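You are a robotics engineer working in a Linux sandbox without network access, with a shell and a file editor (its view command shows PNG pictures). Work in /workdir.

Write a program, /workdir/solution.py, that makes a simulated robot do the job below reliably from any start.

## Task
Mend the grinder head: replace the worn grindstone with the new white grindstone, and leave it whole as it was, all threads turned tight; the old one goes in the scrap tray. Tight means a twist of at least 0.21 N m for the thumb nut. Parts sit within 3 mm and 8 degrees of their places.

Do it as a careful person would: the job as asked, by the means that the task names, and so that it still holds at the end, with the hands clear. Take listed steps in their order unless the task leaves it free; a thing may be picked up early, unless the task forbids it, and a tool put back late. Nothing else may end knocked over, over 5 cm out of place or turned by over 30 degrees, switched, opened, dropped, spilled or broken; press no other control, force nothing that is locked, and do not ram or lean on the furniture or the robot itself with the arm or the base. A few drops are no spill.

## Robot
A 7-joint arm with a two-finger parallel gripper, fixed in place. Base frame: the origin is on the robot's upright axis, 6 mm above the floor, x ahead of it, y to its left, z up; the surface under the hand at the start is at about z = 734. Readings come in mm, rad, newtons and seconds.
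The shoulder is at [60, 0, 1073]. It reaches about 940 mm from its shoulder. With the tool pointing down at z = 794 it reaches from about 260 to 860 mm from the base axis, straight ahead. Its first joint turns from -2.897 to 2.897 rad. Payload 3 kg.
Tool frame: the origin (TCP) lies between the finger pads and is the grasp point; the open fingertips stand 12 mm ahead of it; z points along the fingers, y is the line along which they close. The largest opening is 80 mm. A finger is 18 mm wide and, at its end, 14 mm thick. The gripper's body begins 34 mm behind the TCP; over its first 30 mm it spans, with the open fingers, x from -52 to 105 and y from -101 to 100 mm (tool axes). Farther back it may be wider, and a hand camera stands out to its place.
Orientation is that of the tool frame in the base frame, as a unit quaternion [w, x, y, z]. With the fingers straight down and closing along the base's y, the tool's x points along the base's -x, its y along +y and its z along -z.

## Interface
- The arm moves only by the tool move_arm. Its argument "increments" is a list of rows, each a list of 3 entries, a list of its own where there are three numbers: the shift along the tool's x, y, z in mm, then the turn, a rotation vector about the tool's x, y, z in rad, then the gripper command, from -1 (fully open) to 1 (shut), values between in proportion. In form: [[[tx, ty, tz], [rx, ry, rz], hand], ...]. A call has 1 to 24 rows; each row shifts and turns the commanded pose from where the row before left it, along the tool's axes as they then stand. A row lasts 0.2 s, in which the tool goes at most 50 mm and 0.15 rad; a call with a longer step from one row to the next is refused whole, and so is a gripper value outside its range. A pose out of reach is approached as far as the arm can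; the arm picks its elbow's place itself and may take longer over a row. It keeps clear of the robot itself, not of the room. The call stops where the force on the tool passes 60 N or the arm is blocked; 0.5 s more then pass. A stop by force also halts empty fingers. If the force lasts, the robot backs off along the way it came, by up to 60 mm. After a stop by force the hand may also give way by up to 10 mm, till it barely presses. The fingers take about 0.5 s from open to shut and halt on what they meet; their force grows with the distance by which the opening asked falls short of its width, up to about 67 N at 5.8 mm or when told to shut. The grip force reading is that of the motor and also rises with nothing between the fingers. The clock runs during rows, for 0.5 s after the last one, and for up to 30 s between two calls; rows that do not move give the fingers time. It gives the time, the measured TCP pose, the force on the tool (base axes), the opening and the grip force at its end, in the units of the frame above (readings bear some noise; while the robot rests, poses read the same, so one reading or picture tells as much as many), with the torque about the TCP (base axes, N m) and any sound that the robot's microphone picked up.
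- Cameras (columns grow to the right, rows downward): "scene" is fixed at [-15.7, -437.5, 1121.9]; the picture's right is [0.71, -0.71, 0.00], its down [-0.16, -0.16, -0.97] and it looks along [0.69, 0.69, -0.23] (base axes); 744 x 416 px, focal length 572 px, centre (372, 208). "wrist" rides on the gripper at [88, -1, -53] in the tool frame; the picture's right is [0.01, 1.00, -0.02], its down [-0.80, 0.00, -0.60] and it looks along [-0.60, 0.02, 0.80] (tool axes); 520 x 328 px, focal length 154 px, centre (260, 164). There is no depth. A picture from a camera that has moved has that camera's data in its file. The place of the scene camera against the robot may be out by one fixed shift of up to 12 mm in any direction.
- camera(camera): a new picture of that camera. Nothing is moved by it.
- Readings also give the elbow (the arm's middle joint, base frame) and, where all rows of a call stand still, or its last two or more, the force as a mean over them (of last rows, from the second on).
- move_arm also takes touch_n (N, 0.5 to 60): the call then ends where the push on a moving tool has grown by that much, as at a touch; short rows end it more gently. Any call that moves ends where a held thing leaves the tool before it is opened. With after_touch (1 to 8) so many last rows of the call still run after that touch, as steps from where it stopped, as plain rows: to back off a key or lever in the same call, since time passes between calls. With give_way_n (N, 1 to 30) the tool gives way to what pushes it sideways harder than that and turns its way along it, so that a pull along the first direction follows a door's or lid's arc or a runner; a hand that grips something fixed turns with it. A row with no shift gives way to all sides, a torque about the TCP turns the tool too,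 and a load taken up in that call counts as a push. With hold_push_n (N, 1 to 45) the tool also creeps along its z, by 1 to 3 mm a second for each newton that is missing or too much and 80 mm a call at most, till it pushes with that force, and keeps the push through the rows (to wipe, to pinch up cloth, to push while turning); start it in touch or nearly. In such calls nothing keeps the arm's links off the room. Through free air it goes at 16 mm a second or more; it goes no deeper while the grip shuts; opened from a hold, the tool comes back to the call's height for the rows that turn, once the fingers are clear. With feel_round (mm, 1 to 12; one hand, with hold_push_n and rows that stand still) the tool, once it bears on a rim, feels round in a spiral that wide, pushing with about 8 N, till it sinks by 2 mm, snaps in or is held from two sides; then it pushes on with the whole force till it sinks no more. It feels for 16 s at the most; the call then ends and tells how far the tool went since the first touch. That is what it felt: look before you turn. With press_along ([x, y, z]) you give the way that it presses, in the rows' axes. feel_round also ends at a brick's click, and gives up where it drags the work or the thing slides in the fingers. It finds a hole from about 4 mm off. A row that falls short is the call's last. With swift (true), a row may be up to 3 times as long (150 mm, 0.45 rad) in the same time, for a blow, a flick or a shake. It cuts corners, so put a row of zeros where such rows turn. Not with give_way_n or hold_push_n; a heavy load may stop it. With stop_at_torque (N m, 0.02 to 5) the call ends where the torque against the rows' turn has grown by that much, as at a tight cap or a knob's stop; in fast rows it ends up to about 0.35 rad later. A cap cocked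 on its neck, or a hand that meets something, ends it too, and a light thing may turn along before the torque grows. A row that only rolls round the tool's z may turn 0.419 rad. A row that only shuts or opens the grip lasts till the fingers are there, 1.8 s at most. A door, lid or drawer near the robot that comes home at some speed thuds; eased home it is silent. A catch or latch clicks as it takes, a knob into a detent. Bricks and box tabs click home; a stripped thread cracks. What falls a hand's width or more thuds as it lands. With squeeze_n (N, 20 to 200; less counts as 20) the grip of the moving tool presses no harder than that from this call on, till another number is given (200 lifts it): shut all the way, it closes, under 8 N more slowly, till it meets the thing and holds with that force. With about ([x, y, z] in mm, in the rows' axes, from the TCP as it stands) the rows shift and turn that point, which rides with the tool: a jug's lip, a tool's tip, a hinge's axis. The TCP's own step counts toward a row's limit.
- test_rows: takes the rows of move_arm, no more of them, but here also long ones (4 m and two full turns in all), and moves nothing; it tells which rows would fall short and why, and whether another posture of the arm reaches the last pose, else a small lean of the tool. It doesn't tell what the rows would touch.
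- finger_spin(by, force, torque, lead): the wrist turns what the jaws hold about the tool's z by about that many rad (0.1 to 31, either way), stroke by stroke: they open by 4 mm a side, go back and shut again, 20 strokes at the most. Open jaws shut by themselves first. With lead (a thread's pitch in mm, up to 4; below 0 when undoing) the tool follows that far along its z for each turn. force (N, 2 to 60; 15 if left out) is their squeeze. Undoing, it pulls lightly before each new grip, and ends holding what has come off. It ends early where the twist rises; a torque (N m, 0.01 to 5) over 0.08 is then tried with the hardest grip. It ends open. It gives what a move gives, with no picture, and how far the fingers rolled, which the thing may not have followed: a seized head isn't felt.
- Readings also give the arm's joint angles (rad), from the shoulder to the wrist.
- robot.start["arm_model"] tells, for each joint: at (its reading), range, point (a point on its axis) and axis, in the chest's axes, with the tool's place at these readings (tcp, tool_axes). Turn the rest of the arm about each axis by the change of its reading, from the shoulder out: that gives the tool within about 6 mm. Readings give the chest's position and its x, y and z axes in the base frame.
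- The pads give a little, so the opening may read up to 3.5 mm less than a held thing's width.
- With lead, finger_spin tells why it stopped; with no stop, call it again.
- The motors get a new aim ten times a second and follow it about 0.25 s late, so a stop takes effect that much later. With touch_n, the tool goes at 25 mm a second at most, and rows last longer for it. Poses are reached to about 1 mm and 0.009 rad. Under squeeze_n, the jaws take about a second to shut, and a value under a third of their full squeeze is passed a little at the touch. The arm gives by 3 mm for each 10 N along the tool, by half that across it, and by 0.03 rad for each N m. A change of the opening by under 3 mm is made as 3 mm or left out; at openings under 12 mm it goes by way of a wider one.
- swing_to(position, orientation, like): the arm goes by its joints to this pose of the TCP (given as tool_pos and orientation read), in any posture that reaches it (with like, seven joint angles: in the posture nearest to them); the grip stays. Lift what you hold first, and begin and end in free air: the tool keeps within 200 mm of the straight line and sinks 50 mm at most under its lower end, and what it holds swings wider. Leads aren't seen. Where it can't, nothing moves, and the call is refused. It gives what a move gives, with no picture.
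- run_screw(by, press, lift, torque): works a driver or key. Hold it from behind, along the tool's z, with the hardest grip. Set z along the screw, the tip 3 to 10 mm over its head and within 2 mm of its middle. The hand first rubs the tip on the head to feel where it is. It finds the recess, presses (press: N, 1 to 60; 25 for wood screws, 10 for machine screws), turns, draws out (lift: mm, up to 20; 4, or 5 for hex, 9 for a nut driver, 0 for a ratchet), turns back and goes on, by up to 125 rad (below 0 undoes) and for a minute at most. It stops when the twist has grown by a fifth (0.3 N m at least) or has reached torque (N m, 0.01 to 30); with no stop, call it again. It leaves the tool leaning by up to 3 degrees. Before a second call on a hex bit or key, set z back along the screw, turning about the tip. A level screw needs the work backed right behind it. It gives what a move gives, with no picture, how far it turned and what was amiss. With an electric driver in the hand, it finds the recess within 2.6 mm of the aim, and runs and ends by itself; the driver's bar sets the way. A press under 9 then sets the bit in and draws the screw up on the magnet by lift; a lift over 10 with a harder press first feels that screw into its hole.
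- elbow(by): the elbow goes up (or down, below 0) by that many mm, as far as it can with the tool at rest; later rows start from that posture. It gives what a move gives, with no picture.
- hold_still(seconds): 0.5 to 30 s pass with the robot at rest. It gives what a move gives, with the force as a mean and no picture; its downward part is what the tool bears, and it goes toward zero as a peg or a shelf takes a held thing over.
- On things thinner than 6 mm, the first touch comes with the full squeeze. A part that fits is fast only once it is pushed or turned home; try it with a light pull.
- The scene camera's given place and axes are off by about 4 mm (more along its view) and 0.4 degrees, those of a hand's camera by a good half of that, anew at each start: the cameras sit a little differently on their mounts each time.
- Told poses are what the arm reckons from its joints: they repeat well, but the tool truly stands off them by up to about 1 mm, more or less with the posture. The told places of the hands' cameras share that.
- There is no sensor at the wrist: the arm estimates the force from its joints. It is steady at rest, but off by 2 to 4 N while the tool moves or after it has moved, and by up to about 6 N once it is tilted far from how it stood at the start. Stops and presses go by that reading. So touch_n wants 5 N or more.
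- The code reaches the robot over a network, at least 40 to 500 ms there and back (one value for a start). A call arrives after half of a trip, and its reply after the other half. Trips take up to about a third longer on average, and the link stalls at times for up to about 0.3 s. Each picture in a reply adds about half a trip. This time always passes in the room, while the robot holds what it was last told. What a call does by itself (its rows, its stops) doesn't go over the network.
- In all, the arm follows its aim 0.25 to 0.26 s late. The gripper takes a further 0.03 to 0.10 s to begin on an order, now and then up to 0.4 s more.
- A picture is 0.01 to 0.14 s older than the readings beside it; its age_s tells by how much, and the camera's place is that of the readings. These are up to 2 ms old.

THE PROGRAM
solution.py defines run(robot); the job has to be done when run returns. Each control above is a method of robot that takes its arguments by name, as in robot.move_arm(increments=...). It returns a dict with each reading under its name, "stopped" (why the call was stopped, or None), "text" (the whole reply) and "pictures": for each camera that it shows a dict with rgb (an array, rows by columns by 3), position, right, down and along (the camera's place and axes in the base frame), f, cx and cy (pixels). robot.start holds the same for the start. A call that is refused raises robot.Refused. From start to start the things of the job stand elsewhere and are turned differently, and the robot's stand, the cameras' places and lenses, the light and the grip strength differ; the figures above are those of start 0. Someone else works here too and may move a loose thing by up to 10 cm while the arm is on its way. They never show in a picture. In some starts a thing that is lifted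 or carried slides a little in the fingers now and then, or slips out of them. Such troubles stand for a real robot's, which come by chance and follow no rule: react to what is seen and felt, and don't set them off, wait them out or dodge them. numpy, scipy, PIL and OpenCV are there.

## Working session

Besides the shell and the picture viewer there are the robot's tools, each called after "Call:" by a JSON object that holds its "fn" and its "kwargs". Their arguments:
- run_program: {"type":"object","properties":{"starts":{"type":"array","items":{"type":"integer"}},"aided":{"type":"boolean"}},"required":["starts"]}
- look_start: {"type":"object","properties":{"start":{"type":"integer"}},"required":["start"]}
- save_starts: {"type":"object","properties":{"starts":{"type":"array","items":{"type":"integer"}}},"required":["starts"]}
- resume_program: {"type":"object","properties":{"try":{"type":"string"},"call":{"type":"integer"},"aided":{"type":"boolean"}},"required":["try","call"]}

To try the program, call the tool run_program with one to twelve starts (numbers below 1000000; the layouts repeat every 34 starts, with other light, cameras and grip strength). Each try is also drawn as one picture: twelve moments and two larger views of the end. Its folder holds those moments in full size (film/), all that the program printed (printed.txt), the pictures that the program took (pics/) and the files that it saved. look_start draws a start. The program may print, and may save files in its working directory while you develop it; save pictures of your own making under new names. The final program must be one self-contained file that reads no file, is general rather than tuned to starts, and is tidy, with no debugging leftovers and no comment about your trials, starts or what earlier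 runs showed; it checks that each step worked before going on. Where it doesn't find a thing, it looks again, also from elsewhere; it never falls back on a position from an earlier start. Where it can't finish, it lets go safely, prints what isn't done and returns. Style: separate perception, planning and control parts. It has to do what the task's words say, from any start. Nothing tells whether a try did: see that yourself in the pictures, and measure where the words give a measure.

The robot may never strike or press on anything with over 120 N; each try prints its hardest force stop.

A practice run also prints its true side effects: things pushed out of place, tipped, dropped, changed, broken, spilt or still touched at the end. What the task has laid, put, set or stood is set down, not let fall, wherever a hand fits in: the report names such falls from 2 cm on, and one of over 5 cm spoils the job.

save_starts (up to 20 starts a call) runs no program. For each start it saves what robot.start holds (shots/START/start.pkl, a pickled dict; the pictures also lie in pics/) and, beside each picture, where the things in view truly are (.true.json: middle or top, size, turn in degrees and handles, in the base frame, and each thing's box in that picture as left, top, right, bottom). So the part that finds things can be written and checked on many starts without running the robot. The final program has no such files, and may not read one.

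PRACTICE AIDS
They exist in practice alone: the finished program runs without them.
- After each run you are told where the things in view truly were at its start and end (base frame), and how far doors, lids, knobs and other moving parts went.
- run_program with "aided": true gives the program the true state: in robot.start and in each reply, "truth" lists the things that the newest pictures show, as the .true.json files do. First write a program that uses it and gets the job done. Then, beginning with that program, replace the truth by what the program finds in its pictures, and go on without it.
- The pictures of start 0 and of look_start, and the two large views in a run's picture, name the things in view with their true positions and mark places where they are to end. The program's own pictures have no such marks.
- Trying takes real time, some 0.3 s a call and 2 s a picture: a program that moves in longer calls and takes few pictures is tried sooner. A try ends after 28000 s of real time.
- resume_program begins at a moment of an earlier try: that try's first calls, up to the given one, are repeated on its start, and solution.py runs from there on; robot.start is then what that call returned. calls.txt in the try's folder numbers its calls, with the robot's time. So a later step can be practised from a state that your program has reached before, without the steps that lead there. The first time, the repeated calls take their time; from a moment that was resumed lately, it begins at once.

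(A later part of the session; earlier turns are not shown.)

```bash
cd /workdir && cat src/d_plan.py src/e_control.py
```

```text
# ======================================================================================
# Planning
# ======================================================================================

@dataclass(eq=False)
class Thing:
    name: str
    kind: Kind
    scale: float
    place: np.ndarray            # where it was last seen or left
    seat: np.ndarray = None      # where it belongs on the head
    mounted: bool = False
    held: np.ndarray = None      # its pose in the tool frame while it is gripped
    looks: np.ndarray = None     # the same, as the wrist camera alone made it out

    @property
    def spot(self):
        return self.place[:3, 3]

    @property
    def radius(self):
        return self.kind.radius * self.scale

    @property
    def height(self):
        return self.kind.height * self.scale

    @property
    def width(self):
        return self.kind.width * self.scale

    @property
    def carried(self):
        return self.held is not None and not self.mounted

    @property
    def hull(self):
        return self.kind.shape.hull * self.scale

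    @property
    def open_gap(self):
        beside_throat = self.kind is NUT and self.mounted
        return min(FULL_GAP, self.width + (6.5 if beside_throat else 16))

    @property
    def handles(self):
        across = Handle(spun(pose(self.grip_point(np.eye(4)) / self.scale), 36)[:18], self.kind.width)
        return (across, *self.kind.handles)

    def middle(self, place):
        return transform(place, self.height / 2 * UP)

    def lowest(self, place):
        points = transform(place, self.hull)
        return points[points[:, 2].argmin()]

    def grip_point(self, place, lean=0.0):
        height, offset = self.kind.grip
        return transform(place, (height * self.scale + offset + 4 * abs(lean)) * UP)

    def turned_like(self, place, yaw):
        """Of the poses that look the same as place, the one whose heading is nearest to yaw."""
        turn = yaw - yaw_of(place)
        return place @ upright((0, 0, 0), turn - wrap(turn, 2 * np.pi / self.kind.symmetry))

    def settle_on_seat(self):
        """Counts the part as mounted if it was seen on its seat, or a nut on its stud."""
        rise = self.spot[2] - self.seat[2, 3]
        self.mounted = (apart(self.spot, self.seat[:3, 3]) < 3 and tilt_of(self.place) < 3 / self.radius
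                        and rise < (12 if self.kind is NUT else 3))
        if self.mounted:
            self.place = shifted(self.seat, rise * UP * (self.kind is NUT))
        return self.mounted

    def either_end_up(self, place):
        flipped = place @ pose(self.height * UP, (np.pi, 0, 0))
        return sorted([place, flipped], key=tilt_of) if self.kind.reversible else [place]


class Bench:
    """What is known of the table and of the things on it."""

    def __init__(self, head, overview):
        self.head, self.z = head, head.spot[2]
        self.square_yaw = yaw_of(head.place) + np.pi / 2      # the jaws close along the studs' line
        self.table = TableMap(overview, head.spot - 100 * heading(self.square_yaw))
        self.nuts = [self._part("left thumb nut", NUT, -STUD_OFFSET),
                     self._part("right thumb nut", NUT, STUD_OFFSET)]
        self.stack = [self._part("cover", COVER), self._part("upper plate", PLATE),
                      self._part("auger", AUGER)]
        self.worn = self._part("worn grindstone", WORN_STONE)
        self.white = replace(self._part("white grindstone", WHITE_STONE), mounted=False)
        self.tray = Thing("scrap tray", TRAY, 1.0, head.place)
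        self.things = [*self.nuts, *self.stack, self.worn, self.white, self.tray]

    def _part(self, name, kind, x=0.0):
        seat = self.head.place @ pose(np.array([x, 0, kind.seat]) * self.head.scale)
        return Thing(name, kind, self.head.scale, seat, seat, mounted=True)

    def ahead(self, points):
        """How far points lie in front of the head."""
        return -transform(inverse(self.head.place), points)[..., 1]

    def loose(self, but):
        return [thing for thing in self.things if thing is not but and not thing.mounted]

    def shapes(self, but):
        """Shape, pose and scale of the head's body and of all things but one."""
        return [(BODY, self.head.place, self.head.scale)] + [
            (thing.kind.shape, thing.place, thing.scale) for thing in self.things if thing is not but]

    def pillars(self, but):
        """The room that is taken, with whatever stands behind the head counted as tall."""
        cells = self.table.cells[::6, ::6]
        behind = cells[(self.table.room[::6, ::6] <= 0) & (abs(self.ahead(cells) + 230) < 60)]
        return np.vstack([pillars_of(*one) for one in self.shapes(but)]
                         + [(x, y, 15, z, z + 200) for x, y, z in behind])

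    def stands(self, part):
        return tilt_of(part.place) < 3 / part.radius and abs(part.spot[2] - self.z) < 3

    def in_tray(self, part):
        x, y, _ = transform(inverse(self.tray.place), part.middle(part.place))
        return max(abs(x), abs(y)) < 30 and part.lowest(part.place)[2] < self.z + 8


class Reach:
    """What the arm can get to, from its link lengths and the range of its last joint."""

    def __init__(self, start):
        model = start["arm_model"]
        shoulder, elbow, wrist = (np.array(model["point"][k]) for k in (0, 3, 4))
        self.shoulder = start["chest position"] + shoulder @ np.array(start["chest axes"])
        self.length = np.linalg.norm(elbow - shoulder) + np.linalg.norm(wrist - elbow)
        hand, axis = model["tcp"] - wrist, np.array(model["axis"][6])
        self.hand_length, self.hand_offset = abs(hand @ axis), np.linalg.norm(np.cross(hand, axis))
        self.mid_roll = -np.mean(model["range"][6])

    def bearing(self, point):
        return float(np.arctan2(point[1] - self.shoulder[1], point[0] - self.shoulder[0]))

    def unwound_yaw(self, tool):
        """The hand's heading, counted so that the last joint stays within its range."""
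        middle = self.bearing(tool[:3, 3]) + self.mid_roll
        return middle + wrap(yaw_of(tool) - middle)

    def allows(self, tool):
        way = tool[:3, 3] - self.hand_length * tool[:3, 2] - self.shoulder
        across = np.linalg.norm(np.cross(way, tool[:3, 2])) - self.hand_offset
        roll = wrap(yaw_of(tool) - self.bearing(tool[:3, 3]) - self.mid_roll)
        return np.hypot(way @ tool[:3, 2], across) < self.length - 10 and abs(roll) < 2.5

    def drawn_in(self, tool):
        """The pose moved towards the shoulder as far as it takes to reach it."""
        inward = -heading(self.bearing(tool[:3, 3]))
        poses = (shifted(tool, by * inward) for by in range(0, 300, 5))
        return next((candidate for candidate in poses if self.allows(candidate)), tool)


def pillars_of(shape, place, scale):
    """The room that an upright thing takes, as rows of x, y, radius, bottom and top."""
    posts = [(x, y, 2.0, z - 7, z) for x, y, z in shape.points[::4]]
    rows = np.array(shape.solids + posts) * scale
    feet = transform(place, rows[:, :3] * (1, 1, 0))
    return np.column_stack([feet[:, :2], rows[:, 2], rows[:, 3:] + feet[:, 2:]])


def clearance(points, pillars):
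    """The least distance from any of the points to any of the pillars."""
    beside = cdist(points[:, :2], pillars[:, :2]) - pillars[:, 2]
    z = points[:, 2:]
    return float(np.max([beside, z - pillars[:, 4], pillars[:, 3] - z], axis=0).min())


def body_points():
    """Points on the gripper's body, its camera and the wrist, in the tool frame."""
    profile = np.array([(-52, -120), (-52, -46), (-25, -34), (30, -34), (100, -54), (112, -80)])
    side = np.vstack([np.linspace(a, b, 7) for a, b in zip(profile, profile[1:])])
    return np.vstack([[(x, y, z) for x, z in side for y in np.linspace(-101, 101, 17)]]
                     + [circle(70, -z, 24) for z in range(120, 281, 20)])


BODY_POINTS = body_points()


def hand_points(tool, gap):
    profile = [(0, FINGERTIP), (7, FINGERTIP), (14, FINGERTIP), (0, 4), (0, -4), (16, -5),
               (0, -12), (25, -20)]
    fingers = [(x, side * (gap / 2 + y), z) for x in (-9, 0, 9) for side in (-1, 1) for y, z in profile]
    return transform(tool, np.vstack([BODY_POINTS, fingers]))


def hand_bottom(tool, gap):
    return hand_points(tool, gap)[:, 2].min()


def lean_of(tool):
    return np.pi - tilt_of(tool)


def best_hand_pose(candidates, gap, pillars, reach, spot, yaw):
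    """A reachable pose clear of the pillars, if possible upright, over spot and heading at yaw."""
    def merit(tool):
        return (min(clearance(hand_points(tool, gap), pillars), 14) - 15 * lean_of(tool)
                - 0.15 * apart(tool[:3, 3], spot) - 2 * abs(wrap(yaw_of(tool) - yaw)))
    reachable = list(filter(reach.allows, candidates))
    if not reachable:
        raise Setback("a place is out of the arm's reach")
    return max(reachable, key=merit)


def plan_grip(part, bench, reach, yaw, leans=(0, 0.2, 0.35)):
    """The hand's pose for gripping a part that stands on the table."""
    candidates = [hand_pose(part.grip_point(part.place, lean), yaw + turn, lean)
                  for turn in np.radians(np.arange(-180, 180, 15)) for lean in leans]
    return best_hand_pose(candidates, part.open_gap, bench.pillars(part), reach, part.spot, yaw)


def plan_release(part, place, ways, bench, reach, yaw):
    """Of so many ways round to bring a held part to a place, the one that suits the hand."""
    candidates = [turned @ inverse(part.held) for turned in spun(place, ways)]
    return best_hand_pose(candidates, part.open_gap, bench.pillars(part), reach,
                          place[:3, 3], yaw) @ part.held


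def plan_parking(part, bench, reach, elbowroom=0.0):
    """Bare table for a part: near the head, in easy reach, with room for the hand round it."""
    table = bench.table
    ahead, out = bench.ahead(table.cells), table.distance(reach.shoulder)
    fit = (table.distance(bench.head.spot) > 205 + elbowroom) & (ahead > 40 + 2 * elbowroom)
    fit &= (table.room > part.radius + 10) & (out > 330) & (out < reach.length - 3 * elbowroom)
    if not fit.any():
        raise Setback(f"there is no room for the {part.name}")
    spare = np.min([table.room] + [table.distance(other.spot) - other.radius
                                   for other in bench.loose(part)], axis=0)
    crowding = np.maximum(0, max(part.radius + 20, 60) + elbowroom - spare)
    cost = table.distance(part.seat[:3, 3]) - 0.2 * ahead + 8 * crowding
    return table.cells[fit][cost[fit].argmin()]


def plan_scrapping(stone, bench, reach):
    """The hand's pose for standing a stone level in the tray, leaning where that is far off."""
    tray = bench.tray
    play = max(0.0, 55 * tray.scale - stone.radius - 3)
    floor = shifted(tray.place, TRAY_FLOOR * UP)
    offsets = [(x, y, 0) for x in (0, -play, play) for y in (0, -play, play)]
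    yaw = reach.bearing(tray.spot)
    if stone.held is None:
        floor = shifted(floor, 15 * heading(yaw))             # keeps some reach in hand
        candidates = [hand_pose(stone.grip_point(floor @ pose(offset), lean), yaw + turn, lean)
                      for offset in offsets for turn in np.radians(np.arange(-90, 91, 15))
                      for lean in (0, 0.15, 0.25, 0.35, 0.45, 0.52)]
    else:
        candidates = [place @ inverse(stone.held)
                      for offset in offsets for place in spun(floor @ pose(offset), 36)]
    return best_hand_pose(candidates, stone.open_gap, bench.pillars(stone), reach, tray.spot, yaw)


def search_pattern(step, rings):
    """Level offsets from the middle outward."""
    return np.vstack([circle(ring * step, 0, max(1, 6 * ring)) for ring in range(rings + 1)])


@dataclass
class Regrip:
    """A grip of a fallen part, and how far it lets the part be tipped towards upright."""
    tool: np.ndarray
    held: np.ndarray
    width: float
    hinges: bool
    landing: np.ndarray          # the part's pose when it is put down again, at the origin

    @property
    def open_gap(self):
        return min(FULL_GAP, self.width + 14)


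def least_tilt(part, held, gap, most_lean):
    """The most upright pose in which a hand that holds a part so can rest it on a table."""
    fingers = inverse(held)
    axis = np.cross(UP, fingers[:3, 2]) + 1e-9
    for tilt in np.arange(max(0, lean_of(fingers) - most_lean), lean_of(fingers) + 0.04, 0.04):
        place = rested(part.hull, pose(turn=tilt * axis / np.linalg.norm(axis)), 0)
        if hand_bottom(place @ fingers, gap) > -1:
            break
    return place


def regrips(part, floor):
    """All grips of a part as it lies that keep the hand off the floor."""
    levelled = part.place @ upright((0, 0, 0), np.arctan2(part.place[2, 1], part.place[2, 0]))
    for handle in part.handles:
        width, frame = handle.width * part.scale, part.place if handle.hinges else levelled
        for grip in handle.poses:
            grip = frame @ pose(grip[:3, 3] * part.scale, grip[:3, :3])
            for swing in np.radians(np.arange(0, 360, 4)):
                for tool in spun(grip @ pose(turn=(0, swing, 0)), 2):
                    lift = 99 if lean_of(tool) > 1.05 else floor + 1.5 - hand_bottom(tool, width + 14)
                    if lift < (2 if handle.hinges else 11):
                        tool = shifted(tool, max(0, lift) * UP)
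                        for place in part.either_end_up(part.place):
                            yield Regrip(tool, inverse(tool) @ place, width, handle.hinges, place)


def plan_regrips(part, bench, reach):
    """Grips by which a fallen part can be taken up and set more upright, the best first."""
    others, itself = bench.pillars(part), np.array(part.kind.shape.solids) * part.scale
    floor = np.clip(part.lowest(part.place)[2] - 1, bench.z, bench.z + 7)
    ranking = []
    for grip in regrips(part, floor):
        points = hand_points(grip.tool, grip.open_gap)
        points = np.vstack([points, points - 30 * grip.tool[:3, 2]])
        room = clearance(transform(inverse(part.place), points), itself) + 1
        if room < 2 or not reach.allows(grip.tool):
            continue
        room = min(room, clearance(points, others))
        if room < -4:
            continue
        landing = least_tilt(part, grip.held, grip.open_gap, 1.15)
        if tilt_of(landing) < 1.35 or part.radius < 20:
            grip.landing = landing
        ranking.append((4 * min(room, 1) + min(room, 5) - 9 * tilt_of(grip.landing)
                        - lean_of(grip.tool) - 4 * abs(grip.tool[2, 1]), grip))
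    return [grip for _, grip in sorted(ranking, key=lambda entry: -entry[0])]


def tipping_way(part, grip, landing, floor):
    """Hand poses that tip a held part, just over the table, from as it lay to its landing."""
    lying = grip.tool @ grip.held
    turn = landing[:3, :3] @ turn_onto(lying[2, :3], landing[2, :3])
    way = []
    for share in np.linspace(1, 0, 6):
        place = turned_about(landing, part.middle(landing), share * turn)
        tool = rested(part.hull, place, floor + 12) @ inverse(grip.held)
        way.append(shifted(tool, max(0, floor + 12 - hand_bottom(tool, grip.width)) * UP))
    return way


def laid_flat(part, place, share=1.0):
    """A tilted part's pose after it has swung down, or part of the way, about its lowest point."""
    return turned_about(place, part.lowest(place), share * turn_onto(place[:3, 2], UP))


def laying_way(part, grip, landing, floor):
    """Hand poses that lay a part flat about the end on which it stands, swivelling in the jaws."""
    tool, way = landing @ inverse(grip.held), []
    for share in np.linspace(0, 1, 7)[1:] if grip.hinges else ():
        hand = turned_about(tool, tool[:3, 3], min(1, 1.3 * share) * turn_onto(tool[:3, 2], -UP))
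        hand[:3, 3] = (laid_flat(part, landing, share) @ inverse(grip.held))[:3, 3]
        way.append(shifted(hand, max(0, floor + 2 - hand_bottom(hand, grip.width)) * UP))
    return way


def plan_tippings(part, grip, bench, reach):
    """Ways to tip a part over bare table and to lay it down, the best first."""
    spot, pillars, ranking = plan_parking(part, bench, reach, 50), bench.pillars(part), []
    for turn in spun(pose(spot), 24):
        landing = rested(part.hull, turn @ pose(turn=grip.landing[:3, :3]), bench.z)
        tipping = tipping_way(part, grip, landing, bench.z)
        laying = laying_way(part, grip, landing, bench.z)
        if all(map(reach.allows, tipping + laying)):
            room = min(clearance(hand_points(tool, grip.open_gap), pillars) for tool in tipping + laying)
            inward = max(-tool[:3, 2] @ heading(reach.bearing(spot)) for tool in tipping)
            swing = abs(reach.unwound_yaw(tipping[0]) - reach.unwound_yaw(grip.tool))
            ranking.append((min(room, 25) - 10 * inward - swing, tipping, laying))
    return [entry[1:] for entry in sorted(ranking, key=lambda entry: -entry[0])]


def way_out(part, bench):
    """The shortest level shift that brings a part out from under the head."""
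    points = transform(part.place, part.hull)
    roofs = np.vstack([pillars_of(*one) for one in bench.shapes(part)])
    roofs = roofs[roofs[:, 3] > points[:, 2].min() + 15]
    outward = at_height(part.middle(part.place) - bench.head.spot, 0)
    for by in range(0, 60, 4):
        shift = by * outward / (np.linalg.norm(outward) + 1e-9)
        beside = cdist((points + shift)[:, :2], roofs[:, :2]) - roofs[:, 2]
        if not np.any((beside < 2) & (points[:, 2:] < roofs[:, 3] + 2)):
            return shift
    return np.zeros(3)


# ======================================================================================
# Control
# ======================================================================================

ROWS_PER_CALL = 24
TURN_PER_ROW = 0.14
ROLL_PER_ROW = 0.41
SHUT = 0.0
ROUGH_TABLE_Z = 734.0
CRUISE = 175.0                   # over the table, clear of the head


class Arm:
    """Moves the tool, and keeps track of the pose that the robot was last told."""

    def __init__(self, robot):
        self.robot = robot
        self.reading = robot.start
        self.reach = Reach(robot.start)
        self.aim = self.pose
        self.opening = self.gap
        self.mount = np.eye(4)
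        self.table_z = ROUGH_TABLE_Z

    @property
    def pose(self):
        w, x, y, z = self.reading["orientation"]
        return pose(self.reading["tool_pos"], Rotation.from_quat([x, y, z, w]).as_matrix())

    @property
    def height(self):
        return self.reading["tool_pos"][2]

    @property
    def gap(self):
        return self.reading["finger_gap"]

    @property
    def twist(self):
        """The torque against tightening."""
        return self.reading["moment"][2]

    def look(self, camera="wrist"):
        picture = self.robot.camera(camera=camera)["pictures"][camera]
        view = View(picture, self.pose, self.gap)
        return view.on(self.mount) if camera == "wrist" else view

    def run(self, steps, **options):
        """Runs steps of (shift, turn, opening) in the tool's axes; tells whether all of them ran."""
        for first in range(0, len(steps), ROWS_PER_CALL):
            batch = steps[first:first + ROWS_PER_CALL]
            try:
                self.reading = self.robot.move_arm(increments=rows_of(batch), **options)
            except self.robot.Refused as refusal:
                raise Setback("a move was refused") from refusal
            for shift, turn, self.opening in batch:
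                self.aim = self.aim @ pose(shift, turn)
            if self.reading["stopped"] or np.linalg.norm((self.pose - self.aim)[:3, 3]) > 15:
                self.aim = self.pose
                return False
        return True

    def steps_between(self, start, end, step, gap, turn=TURN_PER_ROW):
        """A straight way in even steps, turning the way round that the last joint allows."""
        yaws = [self.reach.unwound_yaw(tool) for tool in (start, end)]
        first, last = (upright((0, 0, 0), -yaw) @ pose(turn=tool[:3, :3])
                       for yaw, tool in zip(yaws, (start, end)))
        way, swing, tip = end[:3, 3] - start[:3, 3], yaws[1] - yaws[0], turn_between(first, last)
        count = int(max(np.linalg.norm(way) / step,
                        (abs(swing) + np.linalg.norm(tip)) / turn)) + 1
        poses = [upright(start[:3, 3] + share * way, yaws[0] + share * swing)
                 @ first @ pose(turn=share * tip) for share in np.linspace(0, 1, count + 1)]
        return [((inverse(a) @ b)[:3, 3], turn_between(a, b), gap)
                for a, b in zip(poses, poses[1:])]

    def move(self, *targets, step=45.0, gap=None):
        """Goes through free air by way of these poses."""
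        gap = self.opening if gap is None else gap
        steps = [one for start, end in zip((self.aim, *targets), targets)
                 for one in self.steps_between(start, end, step, gap)]
        if not self.run(steps):
            raise Setback("the arm was stopped on its way")
        error = (inverse(self.aim) @ self.pose)[:3, 3]
        self.aim = self.aim @ pose(0.4 * error, 0.4 * turn_between(self.aim, self.pose))

    def way_to(self, target, cruise=CRUISE, start=None):
        """Poses that lead up to a height over the table, across, and down to a target."""
        ends, level = (self.aim if start is None else start, target), self.table_z + cruise
        return [lifted_to(end, level) for end in ends if end[2, 3] < level] + [target]

    def travel(self, target, gap=None, cruise=CRUISE, step=45.0):
        self.move(*self.way_to(target, cruise), gap=gap, step=step)

    def can_follow(self, targets):
        """Asks the robot, without moving it, whether it could go by way of these poses."""
        steps = [one for start, end in zip((self.aim, *targets), targets)
                 for one in self.steps_between(start, end, 500, self.opening, turn=1.5)]
        try:
            reply = self.robot.test_rows(increments=rows_of(steps[:ROWS_PER_CALL]))
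        except self.robot.Refused:
            return False
        return "every row is in reach" in reply["text"]

    def feel(self, target, force, step=2.0):
        """Goes slowly towards a pose; tells whether it touched something on the way."""
        return not self.run(self.steps_between(self.aim, target, step, self.opening), touch_n=force)

    def grip(self, gap):
        self.run(jaws(gap))


def rows_of(steps):
    return [[[float(v) for v in shift], [float(v) for v in turn],
             float(np.clip(1 - 2 * gap / FULL_GAP, -1, 1))] for shift, turn, gap in steps]


def jaws(gap):
    return [((0, 0, 0), (0, 0, 0), gap)]


def clasp(width):
    """Closes gently on a thing first, and only then with the whole force."""
    return jaws(width - 2) + jaws(SHUT)


def plunge(depth, gap=SHUT):
    return [((0, 0, depth), (0, 0, 0), gap)]


def roll(angle, gap=SHUT, per_row=ROLL_PER_ROW):
    count = int(np.ceil(abs(angle) / per_row))
    return [((0, 0, 0), (0, 0, angle / count), gap)] * count


def orbit(held, angle):
    """Turns a held part clockwise about its own axis, however it sits in the jaws."""
    count = int(np.ceil(abs(angle) / TURN_PER_ROW))
    step = held @ upright((0, 0, 0), -angle / count) @ inverse(held)
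    return [(step[:3, 3], turn_between(np.eye(4), step), SHUT)] * count
```

```bash
cd /workdir && sed -n 1,300p src/f_job.py
```

```text
# ======================================================================================
# The job
# ======================================================================================

SEEN = 0.42                      # the least quality of a fit that counts as a sighting
PITCH = 1.25
STROKE = np.pi
FIRST_THREAD = STUD_TOP - 7      # height of the foot of a nut that is about to take the thread
TIGHT_TWIST = 0.55
ATTEMPTS = 6


class Scout:
    """Moves the wrist camera about to find out where things are."""

    def __init__(self, arm):
        self.arm, self.reach = arm, arm.reach
        self.bench = None
        self.first_views = []

    def look_at(self, spot, height, back=0.0, turn=0.0, gap=None):
        """A wrist picture from over a spot on the table, or from further back."""
        arm, yaw = self.arm, self.reach.bearing(spot) + turn
        position = at_height(spot - back * heading(yaw), arm.table_z + height)
        arm.travel(self.reach.drawn_in(hand_pose(position, yaw)), gap)
        return arm.look()

    def feel_height(self, point, gap):
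        """Touches a surface near a point with the fingertips; gives its height and a picture."""
        arm = self.arm
        tool = hand_pose(point + FINGERTIP * UP, self.reach.bearing(point))
        arm.travel(shifted(tool, 14 * UP), gap)
        if not arm.feel(shifted(tool, -12 * UP), 6):
            raise Setback("a surface was not felt where it was seen")
        height, view = arm.height - FINGERTIP - 0.2, arm.look()
        arm.move(shifted(arm.aim, 15 * UP))
        return height, view

    def head_candidates(self):
        arm, shoulder = self.arm, self.reach.shoulder
        pictures = arm.robot.start["pictures"].values()
        yield from head_spots([View(picture, arm.pose) for picture in pictures], shoulder, arm.table_z)
        ahead = self.reach.bearing(arm.robot.start["tool_pos"])
        for turn in (0.0, 0.6, -0.6):
            view = self.look_at(shoulder + 450 * heading(ahead + turn), 380)
            yield from head_spots([view, arm.look("scene")], shoulder, arm.table_z)

    def find_head(self):
        """A first fit of the head, from two pictures."""
        for spot in self.head_candidates():
            yaw = self.reach.bearing(spot)
            views = self.first_views = [self.look_at(spot, 325, back=200)]
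            seen = sightings(views[0], HEAD, 1.0, spot, 150, (yaw - np.pi, yaw), (0.95, 1.05))
            if seen and seen[0].quality > SEEN:
                views.append(self.look_at(seen[0].place[:3, 3], 240, back=30))
                fit = head_in_depth(views, seen[0])
                if fit and fit.quality > SEEN:
                    return fit
        raise Setback("the grinder head was not found")

    def adopt(self, fit):
        """Takes a fit of the head as the measure of the bench and of the camera's mount."""
        if fit.quality < SEEN:
            raise Setback("the grinder head was not seen well enough")
        self.arm.mount, self.arm.table_z = fit.mount, fit.place[2, 3]
        self.bench = Bench(Thing("grinder head", HEAD, fit.scale, fit.place),
                           self.first_views[0].on(fit.mount))

    def measure_head(self, fit):
        """Fixes the head's pose from several sides, and its height and the table's by touch."""
        views = self.first_views
        self.adopt(fit)
        for turn in (1.7, -1.3, 0.0):
            views.append(self.look_at(fit.place[:3, 3], 185 if turn else 165, turn=turn))
        fit = refit_head(views, fit.place, fit.scale, 8, 0.04)
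        self.adopt(fit)
        head = self.bench.head
        top, view = self.feel_height(head.spot + head.height * UP, 44 * head.scale)
        foot, _ = self.feel_height(plan_parking(self.bench.stack[0], self.bench, self.reach), 44)
        if abs(top - foot - head.height) > 5:
            raise Setback("the grinder head does not feel as tall as it looks")
        self.adopt(refit_head([*views, view], lifted_to(fit.place, foot), (top - foot) / HEAD.height))

    def survey(self):
        self.measure_head(self.find_head())
        for thing in (self.bench.white, self.bench.tray):
            if not self.spot_in(self.first_views[0].on(self.arm.mount), thing, 450):
                self.search(thing)
        return self.bench

    def spot_in(self, view, thing, radius):
        """Looks in a picture for a thing that stands round where it was; tells if it is there."""
        bench, kind, near = self.bench, thing.kind, at_height(thing.spot, self.bench.z)
        if kind is WHITE_STONE and view.eye[2] - bench.z > 230:
            kind = DISTANT_STONE
        scale, sizes = (1.0, (0.93, 1.0, 1.07)) if kind is TRAY else (thing.scale, (1.0,))
        taken = [] if kind is TRAY else [other.spot for other in bench.loose(thing)]

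        def credible(seen):
            spot = seen.place[:3, 3]
            return (seen.quality > SEEN and view.pixel_size(spot) < kind.radius / 7
                    and apart(spot, bench.head.spot) > 70 and bench.ahead(spot) > -190
                    and all(apart(spot, other) > 22 for other in taken))

        found = list(filter(credible, sightings(view, kind, scale, near, radius, sizes=sizes)))
        if found:
            seen = max(found, key=lambda one: one.quality - apart(one.place[:3, 3], near) / 500)
            thing.place = thing.turned_like(seen.place, yaw_of(thing.place))
            thing.scale = seen.scale
        return bool(found)

    def search(self, thing):
        """Looks for a standing thing from several places."""
        front = self.bench.head.spot - 180 * heading(self.bench.square_yaw)
        side = 220 * heading(self.bench.square_yaw + np.pi / 2)
        for spot, height in ((thing.spot, 200), (front, 300), (front + side, 240),
                             (front - side, 240), (front, 200)):
            if self.spot_in(self.look_at(spot, height, back=30), thing, 400):
                return
        raise Setback(f"the {thing.name} was not found")

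    def home_in(self, part):
        """Follows a standing part till the camera is right over it; gives that picture."""
        for _ in range(2 * ATTEMPTS):
            before = part.spot
            view = self.look_at(before, 135, back=-45, gap=part.open_gap)
            if not self.spot_in(view, part, 130):
                break
            if apart(before, part.spot) < 5:
                part.place = refit([view], part.kind, part.scale, part.place, ON_TABLE).place
                return view
        raise Setback(f"the {part.name} does not stand where it was left")

    def examine(self, part, spot):
        """Fits a part in any pose to pictures of a spot from all sides."""
        bench = self.bench
        views = [self.look_at(spot, 160, turn=turn, gap=FULL_GAP) for turn in (-1.5, 0, 1.5, 3)]
        if spot[2] > bench.z + 30:
            return perched_place(views, part.kind, part.scale, part.seat)
        for view in views:
            view.screens = bench.shapes(part)
        return fallen_place(views, part.kind, part.scale, spot)

    def suspect_spots(self, part, last):
        """Where a part may be: where it was, where the table has changed, or on the head."""
        arm, bench = self.arm, self.bench
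        if apart(last, bench.head.spot) > 120:
            yield last
        for first in self.first_views:
            arm.travel(first.tool, first.gap)
            now = arm.look()
            now.screens = bench.shapes(part) + [(HEAD.shape, bench.head.place, bench.head.scale)]
            spots = bench.table.changed_spots(first.on(arm.mount), now, part.radius)
            spots = [spot for spot in spots if bench.ahead(spot) > -190]
            yield from sorted(spots, key=lambda spot: apart(spot, last))[:3]
            yield part.seat[:3, 3]

    def track_down(self, part):
        """Finds a part that may have fallen, and how it lies."""
        tried, fits = [], []
        for spot in self.suspect_spots(part, at_height(part.middle(part.place), self.bench.z)):
            if all(np.linalg.norm(spot - other) > 15 for other in tried):
                tried.append(spot)
                fits.append(self.examine(part, spot))
                if fits[-1].quality > SEEN + 0.1:
                    break
        best = max(fits, key=lambda fit: fit.quality)
        if best.quality < SEEN:
            raise Setback(f"the {part.name} was not found")
        part.place = part.either_end_up(best.place)[0]


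class Handler:
    """Takes parts up, carries them and leaves them again."""

    def __init__(self, scout):
        self.scout, self.bench = scout, scout.bench
        self.arm, self.reach = scout.arm, scout.reach

    def holds(self, part):
        return part.held is not None and abs(self.arm.gap - part.width) < 4

    def check_hold(self, part):
        if not self.holds(part):
            part.mounted = False
            raise Setback(f"the {part.name} is not between the jaws")

    def update_hold(self, part):
        """Checks that a part is still in the hand and notes how it hangs; tells if it has slid."""
        arm = self.arm
        self.check_hold(part)
        seen = carried_place(arm.look(), part.kind, part.scale, arm.pose @ part.looks)
        slide = inverse(arm.pose) @ seen.place @ inverse(part.looks)
        edge = transform(part.looks, circle(part.radius, part.height / 2, 8))
        if seen.quality < SEEN or np.linalg.norm(transform(slide, edge) - edge, axis=1).max() < 1.3:
            return False
        part.held, part.looks = slide @ part.held, slide @ part.looks
        return True

    def above(self, part, tool):
        """The pose over a grip from which the fingertips have yet to come down round the part."""
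        return lifted_to(tool, part.spot[2] + part.height + FINGERTIP + 12)

    def reach_round(self, part, tool):
        """Brings the open jaws down round a part."""
        arm = self.arm
        arm.travel(self.above(part, tool), part.open_gap)
        if arm.feel(tool, 10, step=5) and arm.height > tool[2, 3] + 3:
            raise Setback(f"the fingers met something at the {part.name}")

    def shut_on(self, part):
        self.arm.run(clasp(part.width))
        part.held = part.looks = inverse(self.arm.pose) @ part.place
        part.held[1, 3] = 0.0
        self.check_hold(part)

    def pick_from_table(self, part, plan):
        """Takes a part up with the hand's pose that plan() gives, and measures how it is held."""
        arm, kind, scale = self.arm, part.kind, part.scale
        top_view = self.scout.home_in(part)
        self.reach_round(part, plan())
        free = standing_place([top_view, arm.look()], kind, scale, part.place)
        if free.quality < SEEN - 0.1:
            raise Setback(f"the {part.name} is no longer where it was")
        part.place = free.place
        self.shut_on(part)
        view = arm.look()
        gripped = refit([view], kind, scale, arm.pose @ part.held, ON_TABLE)
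        part.held = inverse(arm.pose) @ lifted_to(gripped.place, self.bench.z)
        part.looks = inverse(arm.pose) @ carried_place(view, kind, scale, gripped.place).place
        arm.move(shifted(arm.aim, 12 * UP), step=8)

    def pick_from_head(self, part, lean=0.0):
        tool = hand_pose(part.grip_point(part.place, lean), self.bench.square_yaw, lean)
        self.reach_round(part, tool)
        self.shut_on(part)
        self.draw_off(part)

    def draw_off(self, part):
        arm = self.arm
        rise = self.bench.z + part.kind.entry * part.scale + 6 - (arm.aim @ part.held)[2, 3]
        stuck = arm.feel(shifted(arm.aim, rise * UP), 50, step=5)
        part.mounted = stuck and self.holds(part)
        if stuck:
            raise Setback(f"the {part.name} did not come off")

    def carry(self, part, place):
        """Brings a held part to a pose in free air, no higher than it has to go."""
        arm, cover = self.arm, self.bench.stack[0]
        hurdle = part.kind.entry
        if cover.mounted and passes_at(arm.aim[:3, 3], place[:3, 3], cover.spot) < 65 * cover.scale:
            hurdle = HEAD.height
        target = place @ inverse(part.held)
        arm.travel(target, cruise=hurdle * part.scale + 14 + target[2, 3] - place[2, 3], step=30)

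    def let_go(self, part):
        arm = self.arm
        self.check_hold(part)
        held = arm.pose @ part.held
        part.place, part.held = upright(held[:3, 3], yaw_of(held)), None
        arm.grip(part.open_gap)
        arm.move(self.above(part, arm.aim), step=20)

    def set_down(self, part, place):
        arm = self.arm

        def hovers():
            return part.lowest(arm.pose @ part.held)[2] > place[2, 3] + 5.5

        self.carry(part, shifted(place, 40 * UP))
        self.update_hold(part)
        tool = place @ inverse(part.held)
        if not (arm.feel(shifted(tool, 8 * UP), 10, step=5) or arm.feel(shifted(tool, -8 * UP), 6)):
            raise Setback(f"nothing bears the {part.name}")
        if hovers() and (not self.update_hold(part) or hovers()):
            self.bench.table.block(place[:3, 3])
            raise Setback(f"something is in the way of the {part.name}")
        self.let_go(part)

    def park(self, part):
        aim = self.arm.aim
        place = upright(plan_parking(part, self.bench, self.reach), yaw_of(aim @ part.held))
        self.set_down(part, plan_release(part, place, 24, self.bench, self.reach, yaw_of(aim)))

    def slide_on(self, part, seat, slack):
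        """Lowers a held part over its shaft or studs till it is within slack of a pose."""
        arm = self.arm
        entry = self.bench.z + part.kind.entry * part.scale
        self.carry(part, lifted_to(seat, entry + 12))
        pattern = search_pattern(1.1, 2) if part.kind is NUT else search_pattern(1.8, 1)
        offsets = iter(pattern)
        for _ in pattern:
            if self.update_hold(part):
                offsets = iter(pattern)
            goal = shifted(seat, next(offsets))
            arm.move(lifted_to(goal, entry + 5) @ inverse(part.held), step=5)
            arm.feel(shifted(goal, -5 * UP) @ inverse(part.held), 10, step=3)
            self.check_hold(part)
            if (arm.pose @ part.held)[2, 3] < seat[2, 3] + slack:
                return
```

```bash
cd /workdir && sed -n 300,570p src/f_job.py; cat dev/debug.py dev/x_drop.py
```

```text
                return
            arm.move(shifted(arm.aim, (entry + 8 - (arm.aim @ part.held)[2, 3]) * UP), step=5)
        raise Setback(f"the {part.name} does not go on")

    def back_off(self, gap):
        arm = self.arm
        arm.grip(gap)
        arm.move(arm.aim @ pose((0, 0, -35)), step=15)
        arm.move(lifted_to(arm.aim, self.bench.z + CRUISE + 50 * lean_of(arm.aim)))

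    def righting_plan(self, part):
        """The best grip of a fallen part, and the ways to go with it, that the arm can follow."""
        arm, bench, tried = self.arm, self.bench, []
        for grip in plan_regrips(part, bench, self.reach):
            if any(np.linalg.norm(turn_between(grip.tool, other)) < 0.15 for other in tried):
                continue
            tried.append(grip.tool)
            approach = arm.way_to(grip.tool @ pose((0, 0, -40)), CRUISE + 50 * lean_of(grip.tool))
            if not arm.can_follow([*approach, grip.tool]):
                continue
            hang = grip.tool[2, 3] - min(part.lowest(part.place)[2], hand_bottom(grip.tool, 0))
            for tipping, laying in plan_tippings(part, grip, bench, self.reach)[:6]:
                carrying = arm.way_to(tipping[0], 145 + hang, grip.tool) + tipping[1:]
                if arm.can_follow([*approach, grip.tool, *carrying, *laying[1::2]]):
                    return grip, approach, carrying, laying
        raise Setback(f"the {part.name} cannot be gripped as it lies")

    def tip_up(self, part):
        """Takes a fallen part to bare table and leaves it there as upright as one grip can."""
        arm = self.arm
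        grip, approach, carrying, laying = self.righting_plan(part)
        arm.move(*approach, gap=grip.open_gap)
        arm.feel(grip.tool, 12, step=4)
        arm.run(clasp(grip.width))
        if arm.gap > grip.width / 2:
            out = way_out(part, self.bench)
            arm.feel(shifted(arm.aim, out + 4 * UP), 25, step=4)
            part.held = part.looks = grip.held
            arm.move(shifted(carrying[0], out), *carrying[1:], step=25)
            arm.feel(shifted(arm.aim, -18 * UP), 7)
            if laying:
                arm.move(*laying, step=10)
                part.place = laid_flat(part, carrying[-1] @ grip.held)
            else:
                part.place = arm.pose @ grip.held
            part.held = None
        self.back_off(grip.open_gap)

    def stand_up(self, part):
        """Sees to it that a part stands on the table, unless it is on its seat or scrapped."""
        for _ in range(ATTEMPTS):
            self.scout.track_down(part)
            if part.settle_on_seat() or part is self.bench.worn and self.bench.in_tray(part):
                return
            if self.bench.stands(part):
                part.place = upright(part.spot, yaw_of(part.place))
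                return
            self.tip_up(part)
        raise Setback(f"the {part.name} could not be stood up")


class Threader:
    """Undoes and tightens the thumb nuts, half a turn at a time."""

    def __init__(self, handler):
        self.handler, self.bench = handler, handler.bench
        self.arm, self.reach = handler.arm, handler.reach

    def stroke_ends(self, nut):
        """The hand's headings between which it swings a nut: after and before tightening."""
        low = self.reach.unwound_yaw(hand_pose(nut.seat[:3, 3], self.bench.square_yaw)) - 1.1
        return low, low + STROKE

    def is_threaded(self):
        """Pulls lightly at the gripped nut, and tells whether it held."""
        arm = self.arm
        height = arm.height
        pull = height + 5 - arm.aim[2, 3]
        arm.run(plunge(-pull))
        held = arm.height - height < 2.5
        if held:
            arm.run(plunge(pull))
        return held

    def regrip(self, nut, yaw, height):
        """Opens the jaws, swings them round the nut to a heading and shuts them again."""
        arm, gap = self.arm, nut.open_gap
        tool = hand_pose(at_height(nut.seat[:3, 3], height), yaw_of(arm.aim))
        arm.run(jaws(gap) + arm.steps_between(arm.aim, tool, 10, gap)
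                + roll(self.reach.unwound_yaw(tool) - yaw, gap) + clasp(nut.width))
        self.handler.check_hold(nut)

    def unscrew(self, nut):
        arm, yaw = self.arm, self.stroke_ends(nut)[0]
        self.handler.reach_round(nut, hand_pose(nut.grip_point(nut.place), yaw))
        self.handler.shut_on(nut)
        loose = lifted_to(nut.seat, self.bench.z + FIRST_THREAD * nut.scale)
        for _ in range(30):
            arm.run(roll(-STROKE))
            nut.place = lifted_to(nut.seat, min(nut.spot[2] + PITCH / 2, loose[2, 3]))
            nut.held = nut.looks = inverse(arm.pose) @ loose
            if loose[2, 3] - nut.spot[2] < 3.5 and not self.is_threaded():
                return self.handler.draw_off(nut)
            self.regrip(nut, yaw, nut.grip_point(nut.place)[2])
        raise Setback(f"the {nut.name} does not come undone")

    def screw_on(self, nut):
        arm, yaw = self.arm, self.stroke_ends(nut)[1]
        loose = upright(at_height(nut.seat[:3, 3], self.bench.z + FIRST_THREAD * nut.scale),
                        yaw + yaw_of(arm.aim @ nut.held) - yaw_of(arm.aim))
        self.handler.slide_on(nut, loose, 4)
        arm.run(plunge(2))
        nut.mounted, nut.place = True, loose
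        idle_twists = [arm.twist]
        for stroke in range(24):
            to_go = nut.spot[2] - nut.seat[2, 3]
            pace = TURN_PER_ROW if to_go < 1.5 else ROLL_PER_ROW
            steps = roll(STROKE, per_row=pace) if stroke else orbit(nut.held, STROKE)
            if arm.run(steps, stop_at_torque=0.35):
                idle_twists.append(arm.twist)
            elif self.tighten(nut, np.median(idle_twists)):
                if to_go > 4:
                    raise Setback(f"the {nut.name} jams short of its seat")
                self.handler.let_go(nut)
                nut.place = nut.seat
                return
            if stroke == 0 and not self.is_threaded():
                nut.mounted = False
                raise Setback(f"the {nut.name} did not take the thread")
            nut.place = lifted_to(nut.seat, max(nut.spot[2] - PITCH / 2, nut.seat[2, 3]))
            self.regrip(nut, yaw, nut.grip_point(nut.place)[2] - 1)
        raise Setback(f"the {nut.name} does not get tight")

    def tighten(self, nut, idle_twist):
        """Turns on in small steps while the stroke lasts; tells whether the nut is tight."""
        arm, twists = self.arm, []
        while self.reach.unwound_yaw(arm.aim) > self.stroke_ends(nut)[0] and len(twists) < 50:
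            arm.run(roll(0.07))
            twists.append(arm.twist - idle_twist)
            if len(twists) >= 3 and min(twists[-3:]) > 0.4 and np.mean(twists[-3:]) > TIGHT_TWIST:
                return True
            if len(twists) >= 12 and np.mean(twists[-12:]) > 0.33:
                return True
        return False


class Mender:
    """The steps of the job, each tried again after a setback."""

    def __init__(self, scout):
        self.scout, self.bench = scout, scout.bench
        self.arm, self.reach = scout.arm, scout.reach
        self.handler = Handler(scout)
        self.threader = Threader(self.handler)

    def take_off(self, part):
        if not part.mounted:
            return
        if part.kind is NUT:
            self.threader.unscrew(part)
        else:
            self.handler.pick_from_head(part)
        self.handler.park(part)

    def scrap(self, stone):
        bench, handler, tray = self.bench, self.handler, self.bench.tray
        if bench.in_tray(stone):
            return
        lean = lean_of(plan_scrapping(stone, bench, self.reach))
        if stone.mounted:
            handler.pick_from_head(stone, lean)
        else:
            handler.pick_from_table(stone, lambda: plan_grip(
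                stone, bench, self.reach, self.reach.bearing(stone.spot), [lean]))
        for _ in range(ATTEMPTS):
            before, place = tray.spot, plan_scrapping(stone, bench, self.reach) @ stone.held
            handler.carry(stone, lifted_to(place, bench.z + 120))
            view = self.arm.look()
            view.screens = [(stone.kind.shape, self.arm.pose @ stone.held, stone.scale)]
            if not self.scout.spot_in(view, tray, 130):
                self.scout.search(tray)
            if apart(before, tray.spot) < 15:
                break
        handler.set_down(stone, plan_scrapping(stone, bench, self.reach) @ stone.held)
        self.scout.spot_in(self.scout.look_at(tray.spot, CRUISE, back=30), tray, 130)
        if not bench.in_tray(stone):
            raise Setback(f"the {stone.name} is not in the {tray.name}")

    def put_on(self, part):
        bench, handler = self.bench, self.handler

        def square_grip():
            yaw = yaw_of(part.turned_like(part.place, yaw_of(part.seat))) + np.pi / 2
            return plan_grip(part, bench, self.reach, yaw)

        if part.mounted:
            handler.pick_from_head(part)
        else:
            handler.pick_from_table(part, square_grip)
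        seat = plan_release(part, part.seat, part.kind.symmetry, bench, self.reach, bench.square_yaw)
        handler.slide_on(part, seat, 2)
        part.mounted = True
        handler.let_go(part)

    def fasten(self, nut):
        if nut.mounted:
            self.threader.unscrew(nut)
        else:
            self.handler.pick_from_table(nut, lambda: plan_grip(
                nut, self.bench, self.reach, self.threader.stroke_ends(nut)[1]))
        self.threader.screw_on(nut)

    def free_hand(self, part):
        """Puts a carried part down, if need be right where it is, and lifts the hand clear."""
        arm, handler = self.arm, self.handler
        for _ in range(3):
            if part.carried and handler.holds(part) and tilt_of(arm.pose @ part.held) < 0.4:
                with suppress(Setback):
                    handler.park(part)
        if part.carried:
            part.place = arm.pose @ part.held
            if arm.gap > 3:
                arm.feel(lifted_to(arm.aim, self.bench.z), 8, step=5)
        part.held = None
        handler.back_off(max(part.open_gap, arm.gap))

    def persist(self, step, part):
        for attempt in range(ATTEMPTS):
            try:
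                if attempt:
                    self.free_hand(part)
                    if not part.mounted:
                        self.handler.stand_up(part)
                return step(part)
            except Setback as setback:
                trouble = setback
        with suppress(Setback):
            self.free_hand(part)
        raise trouble

    def steps(self):
        bench = self.bench
        return ([(self.take_off, part) for part in bench.nuts + bench.stack]
                + [(self.scrap, bench.worn)]
                + [(self.put_on, part) for part in [bench.white] + bench.stack[::-1]]
                + [(self.fasten, nut) for nut in bench.nuts])

    def mend(self):
        steps = self.steps()
        try:
            while steps:
                self.persist(*steps[0])
                del steps[0]
            print("The grinder head is mended.")
        except Setback as setback:
            left = ", ".join(f"{step.__name__.replace('_', ' ')} the {part.name}" for step, part in steps)
            print(f"Stopped: {setback}. Not done: {left}.")
        with suppress(Setback):
            self.scout.look_at(self.bench.head.spot, 300, back=120)


def run(robot):
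    scout = Scout(Arm(robot))
    for _ in range(3):
        try:
            scout.survey()
        except Setback as setback:
            trouble = setback
        else:
            return Mender(scout).mend()
    print(f"Stopped: {trouble}. Nothing is done.")


# ---------------- development only ----------------
import pickle, traceback, inspect, time
np.set_printoptions(suppress=True, precision=2, linewidth=200)
import builtins
_log=open('log.txt','w')
def print(*a):
    builtins.print(*a,file=_log,flush=True)
    if not str(a[0]).startswith((' ','==')): builtins.print(*a)
class Spy:
    def __init__(s, robot):
        s.r=robot; s.start=robot.start; s.Refused=robot.Refused; s.last=robot.start; s.n=0; s.calls=0; s.truth=None; s.stack=[]
    def move_arm(s, **kw):
        rep=s.last=s.r.move_arm(**kw); s.calls+=1
        w,x,y,z=rep['orientation']; T=pose(rep['tool_pos'],Rotation.from_quat([x,y,z,w]).as_matrix())
        extra=[l for l in rep['text'].split('\n') if not l.startswith(('stops so far','chest','elbow','clock','orient','tool_pos','force','moment','finger_gap','grasp_force','joint','mean force'))]
        print(f"  #{s.calls} t{rep['clock']} {s.stack[-1] if s.stack else ''} n{len(kw['increments'])} p{rep['tool_pos']} y{np.degrees(yaw_of(T)):.1f} l{np.degrees(lean_of(T)):.0f} F{rep['force']} Mz{rep['moment'][2]} g{rep['finger_gap']}/{rep['grasp_force']}", ' | '.join(extra)[:170])
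        return rep
    def camera(s, **kw):
        rep=s.r.camera(**kw); s.calls+=1; s.pic=rep['pictures'][kw['camera']]; s.truth=rep.get('truth'); return rep
    def test_rows(s, **kw):
        rep=s.r.test_rows(**kw); s.calls+=1; print('   test',len(kw['increments']),rep['text'][:150].replace('\n',' ')); return rep
    def __getattr__(s, n):
        def f(**kw):
            s.calls+=1; return getattr(s.r,n)(**kw)
        return f
SPY=None
def _trace(cls,name):
    f=getattr(cls,name)
    def g(self,*a,**k):
        what=name+'('+','.join(x.name for x in a if isinstance(x,Thing))+')'
        if len(SPY.stack)<2: print('==',what,'call',SPY.calls)
        SPY.stack.append(name); SPY.what=what
        try: return f(self,*a,**k)
        except Setback as e:
            if not hasattr(e,'told'): print('!! SETBACK',what,e); e.told=1
            raise
        finally: SPY.stack.pop()
    g.__name__=name
    setattr(cls,name,g)
def _fmt(T): return f"{T[:3,3].round(2)} yaw {np.degrees(yaw_of(T)):.1f} tilt {np.degrees(tilt_of(T)):.1f}"
def _truth(spot):
    if SPY.truth:
        for t in SPY.truth:
            if 'centre' in t and apart(t['centre'],spot)<25 and abs(t['foot_top_z'][0]-spot[2])<8: print('     T',t['name'],t['centre'],t['yaw'],t['tilt'],t['foot_top_z'])
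def _true(part,truth=None):
    key={'cover':'throat','upper plate':'upper','auger':'feed','worn grindstone':'worn','white grindstone':'white'}.get(part.name,'thumb')
    return [(t['centre'],t['tilt']) for t in truth or SPY.truth or [] if t['name'].startswith(key) and 'centre' in t]
def _things():
    b=SCOUT.bench
    return [dict(name=t.name,scale=t.scale,place=t.place,seat=t.seat,mounted=t.mounted,held=t.held,looks=t.looks) for t in (*b.things,b.head)] if b else []
_look=Arm.look
def look(self,camera='wrist'):
    v=_look(self,camera); SPY.n+=1
    pickle.dump(dict(pic=SPY.pic,tool=self.pose,gap=self.gap,mount=self.mount if camera=='wrist' else None,truth=SPY.truth,things=_things(),stack=list(SPY.stack)),open(f'v{SPY.n:03d}.pkl','wb'))
    print(f'  #{SPY.calls} picture v{SPY.n:03d}',SPY.stack[-1:])
    return v
Arm.look=look
_spot=Scout.spot_in
def spot_in(self,view,thing,*a,**k):
    b=thing.place; r=_spot(self,view,thing,*a,**k); print('   spot',thing.name,r,_fmt(thing.place),'moved',round(apart(b[:3,3],thing.spot),1)); _truth(thing.spot); return r
Scout.spot_in=spot_in
_ex=Scout.examine
def examine(self,part,spot,*a):
    n=SPY.n; t0=time.process_time(); r=_ex(self,part,spot,*a)
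    print('   EXAMINE',part.name,'|',n+1,SPY.n,'|',*spot.round(1),'| q',round(r.quality,2),part.middle(r.place).round(1),round(np.degrees(tilt_of(r.place))),'true',_true(part),'cpu',round(time.process_time()-t0)); return r
Scout.examine=examine
_rp=Handler.righting_plan
def righting_plan(self,part):
    t0=time.process_time(); r=_rp(self,part); g=r[0]
    print('   RIGHTING',part.name,'lean',round(np.degrees(lean_of(g.tool))),'x.z',g.tool[2,0].round(2),'y.z',g.tool[2,1].round(2),'width',round(g.width),'landing',round(np.degrees(tilt_of(g.landing))),'room',round(clearance(hand_points(g.tool,g.open_gap),self.bench.pillars(part)),1),'cpu',round(time.process_time()-t0)); return r
Handler.righting_plan=righting_plan
_sightings=sightings
def sightings(*a,**k):
    r=_sightings(*a,**k); print('   sightings',[(round(x.quality,2),*x.place[:2,3].round().astype(int).tolist()) for x in r[:3]]); return r
_sp=standing_place
def standing_place(*a,**k):
    r=_sp(*a,**k); print('   standing q',round(r.quality,2),_fmt(r.place),'moved',(r.place-a[3])[:3,3]); _truth(r.place[:3,3]); return r
_uh=Handler.update_hold
def update_hold(self,part):
    r=_uh(self,part); h=self.arm.pose@part.held
    print('   held' if not r else '   SLID',part.name,_fmt(h)); _truth(h[:3,3]); return r
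Handler.update_hold=update_hold
_cp=carried_place
def carried_place(view,kind,scale,guess):
    seen=_cp(view,kind,scale,guess); h=inverse(view.tool)@seen.place; ref=inverse(view.tool)@guess
    print('   hold',SPY.stack[-1][:6],'q',round(seen.quality,2),'d',(h-ref)[:3,3],'rot deg',np.degrees(Rotation.from_matrix(h[:3,:3]@ref[:3,:3].T).as_rotvec()))
    return seen
_mh=Scout.adopt
def adopt(self,fit):
    _mh(self,fit); print('   HEAD',_fmt(fit.place),round(fit.scale,4),'q',round(fit.quality,2),'mount',self.arm.mount[:3,3],1e3*Rotation.from_matrix(self.arm.mount[:3,:3]).as_rotvec(),[(t['centre'],t['foot_top_z']) for t in SPY.truth or [] if t['name'][:5] in('throa','white')])
Scout.adopt=adopt
_lg=Handler.let_go
def let_go(self,part,*a,**k):
    h=self.arm.pose@part.held; print('   LETGO',part.name,_fmt(h),'vs seat',(h-part.seat)[:3,3],'over table',round(h[2,3]-self.bench.z,2)); return _lg(self,part,*a,**k)
Handler.let_go=let_go
for _c in (Scout,Handler,Threader,Mender):
  for _n,_f in list(vars(_c).items()):
    if callable(_f) and not inspect.isgeneratorfunction(_f) and _n not in('__init__','mend','above','holds','spot_in','look_at','persist','steps','stroke_ends','check_hold','adopt'): _trace(_c,_n)
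_init=Scout.__init__
def __init__(self,arm):
    global SCOUT
    SCOUT=self; _init(self,arm)
Scout.__init__=__init__
_run=run
def run(robot):
    global SPY
    SPY=Spy(robot)
    pickle.dump({k:v for k,v in robot.start.items() if k!='pictures'},open('start.pkl','wb'))
    try: _run(SPY)
    except Exception: print(traceback.format_exc()[-900:])

# practice harness: lets parts go in mid-carry so that the recovery can be tested
_rng=np.random.default_rng()
DROPS={}
def _wanted(step,part): return 1
_carry=Handler.carry
def carry(self,part,place):
    step=SPY.stack[0]; key=(step,part.name); arm=self.arm
    if step=='free_hand' or DROPS.get(key,0)>=_wanted(step,part) or apart(arm.aim[:3,3],place[:3,3])<60: return _carry(self,part,place)
    DROPS[key]=DROPS.get(key,0)+1
    real=arm.run
    def run_(steps,**k):
        arm.run=real
        n=int(_rng.integers(1,max(2,len(steps)-1)))
        if _rng.random()<0.5: n=int(_rng.integers(0,3)) if step in('take_off','scrap') else len(steps)-int(_rng.integers(2,6))
        real(steps[:n]+[(a,b,part.width+9) for a,b,_ in steps[n:n+2]]); real(jaws(SHUT))
        print('DROP',part.name,step,'at',transform(inverse(self.bench.head.place),(arm.pose@part.held)[:3,3]).round()); return False
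    arm.run=run_
    _carry(self,part,place)
Handler.carry=carry
def mend(self):
    for step,part in self.steps():
        try: self.persist(step,part)
        except Setback as e:
            print('FAILED',step.__name__,part.name,e)
            if step.__name__=='put_on': break
    self.scout.look_at(self.bench.head.spot, 300, back=120)
Mender.mend=mend
def persist(self, step, part):
    fails=0
    for attempt in range(8):
        try:
            if attempt:
                self.free_hand(part)
                if not part.mounted:
                    fails+=1; self.handler.stand_up(part); fails-=1
            return step(part)
        except Setback as setback:
            trouble = setback
            if fails>=2 or 'not found' in str(setback) or 'cannot be gripped' in str(setback): break
    self.free_hand(part)
    raise trouble
Mender.persist=persist
```

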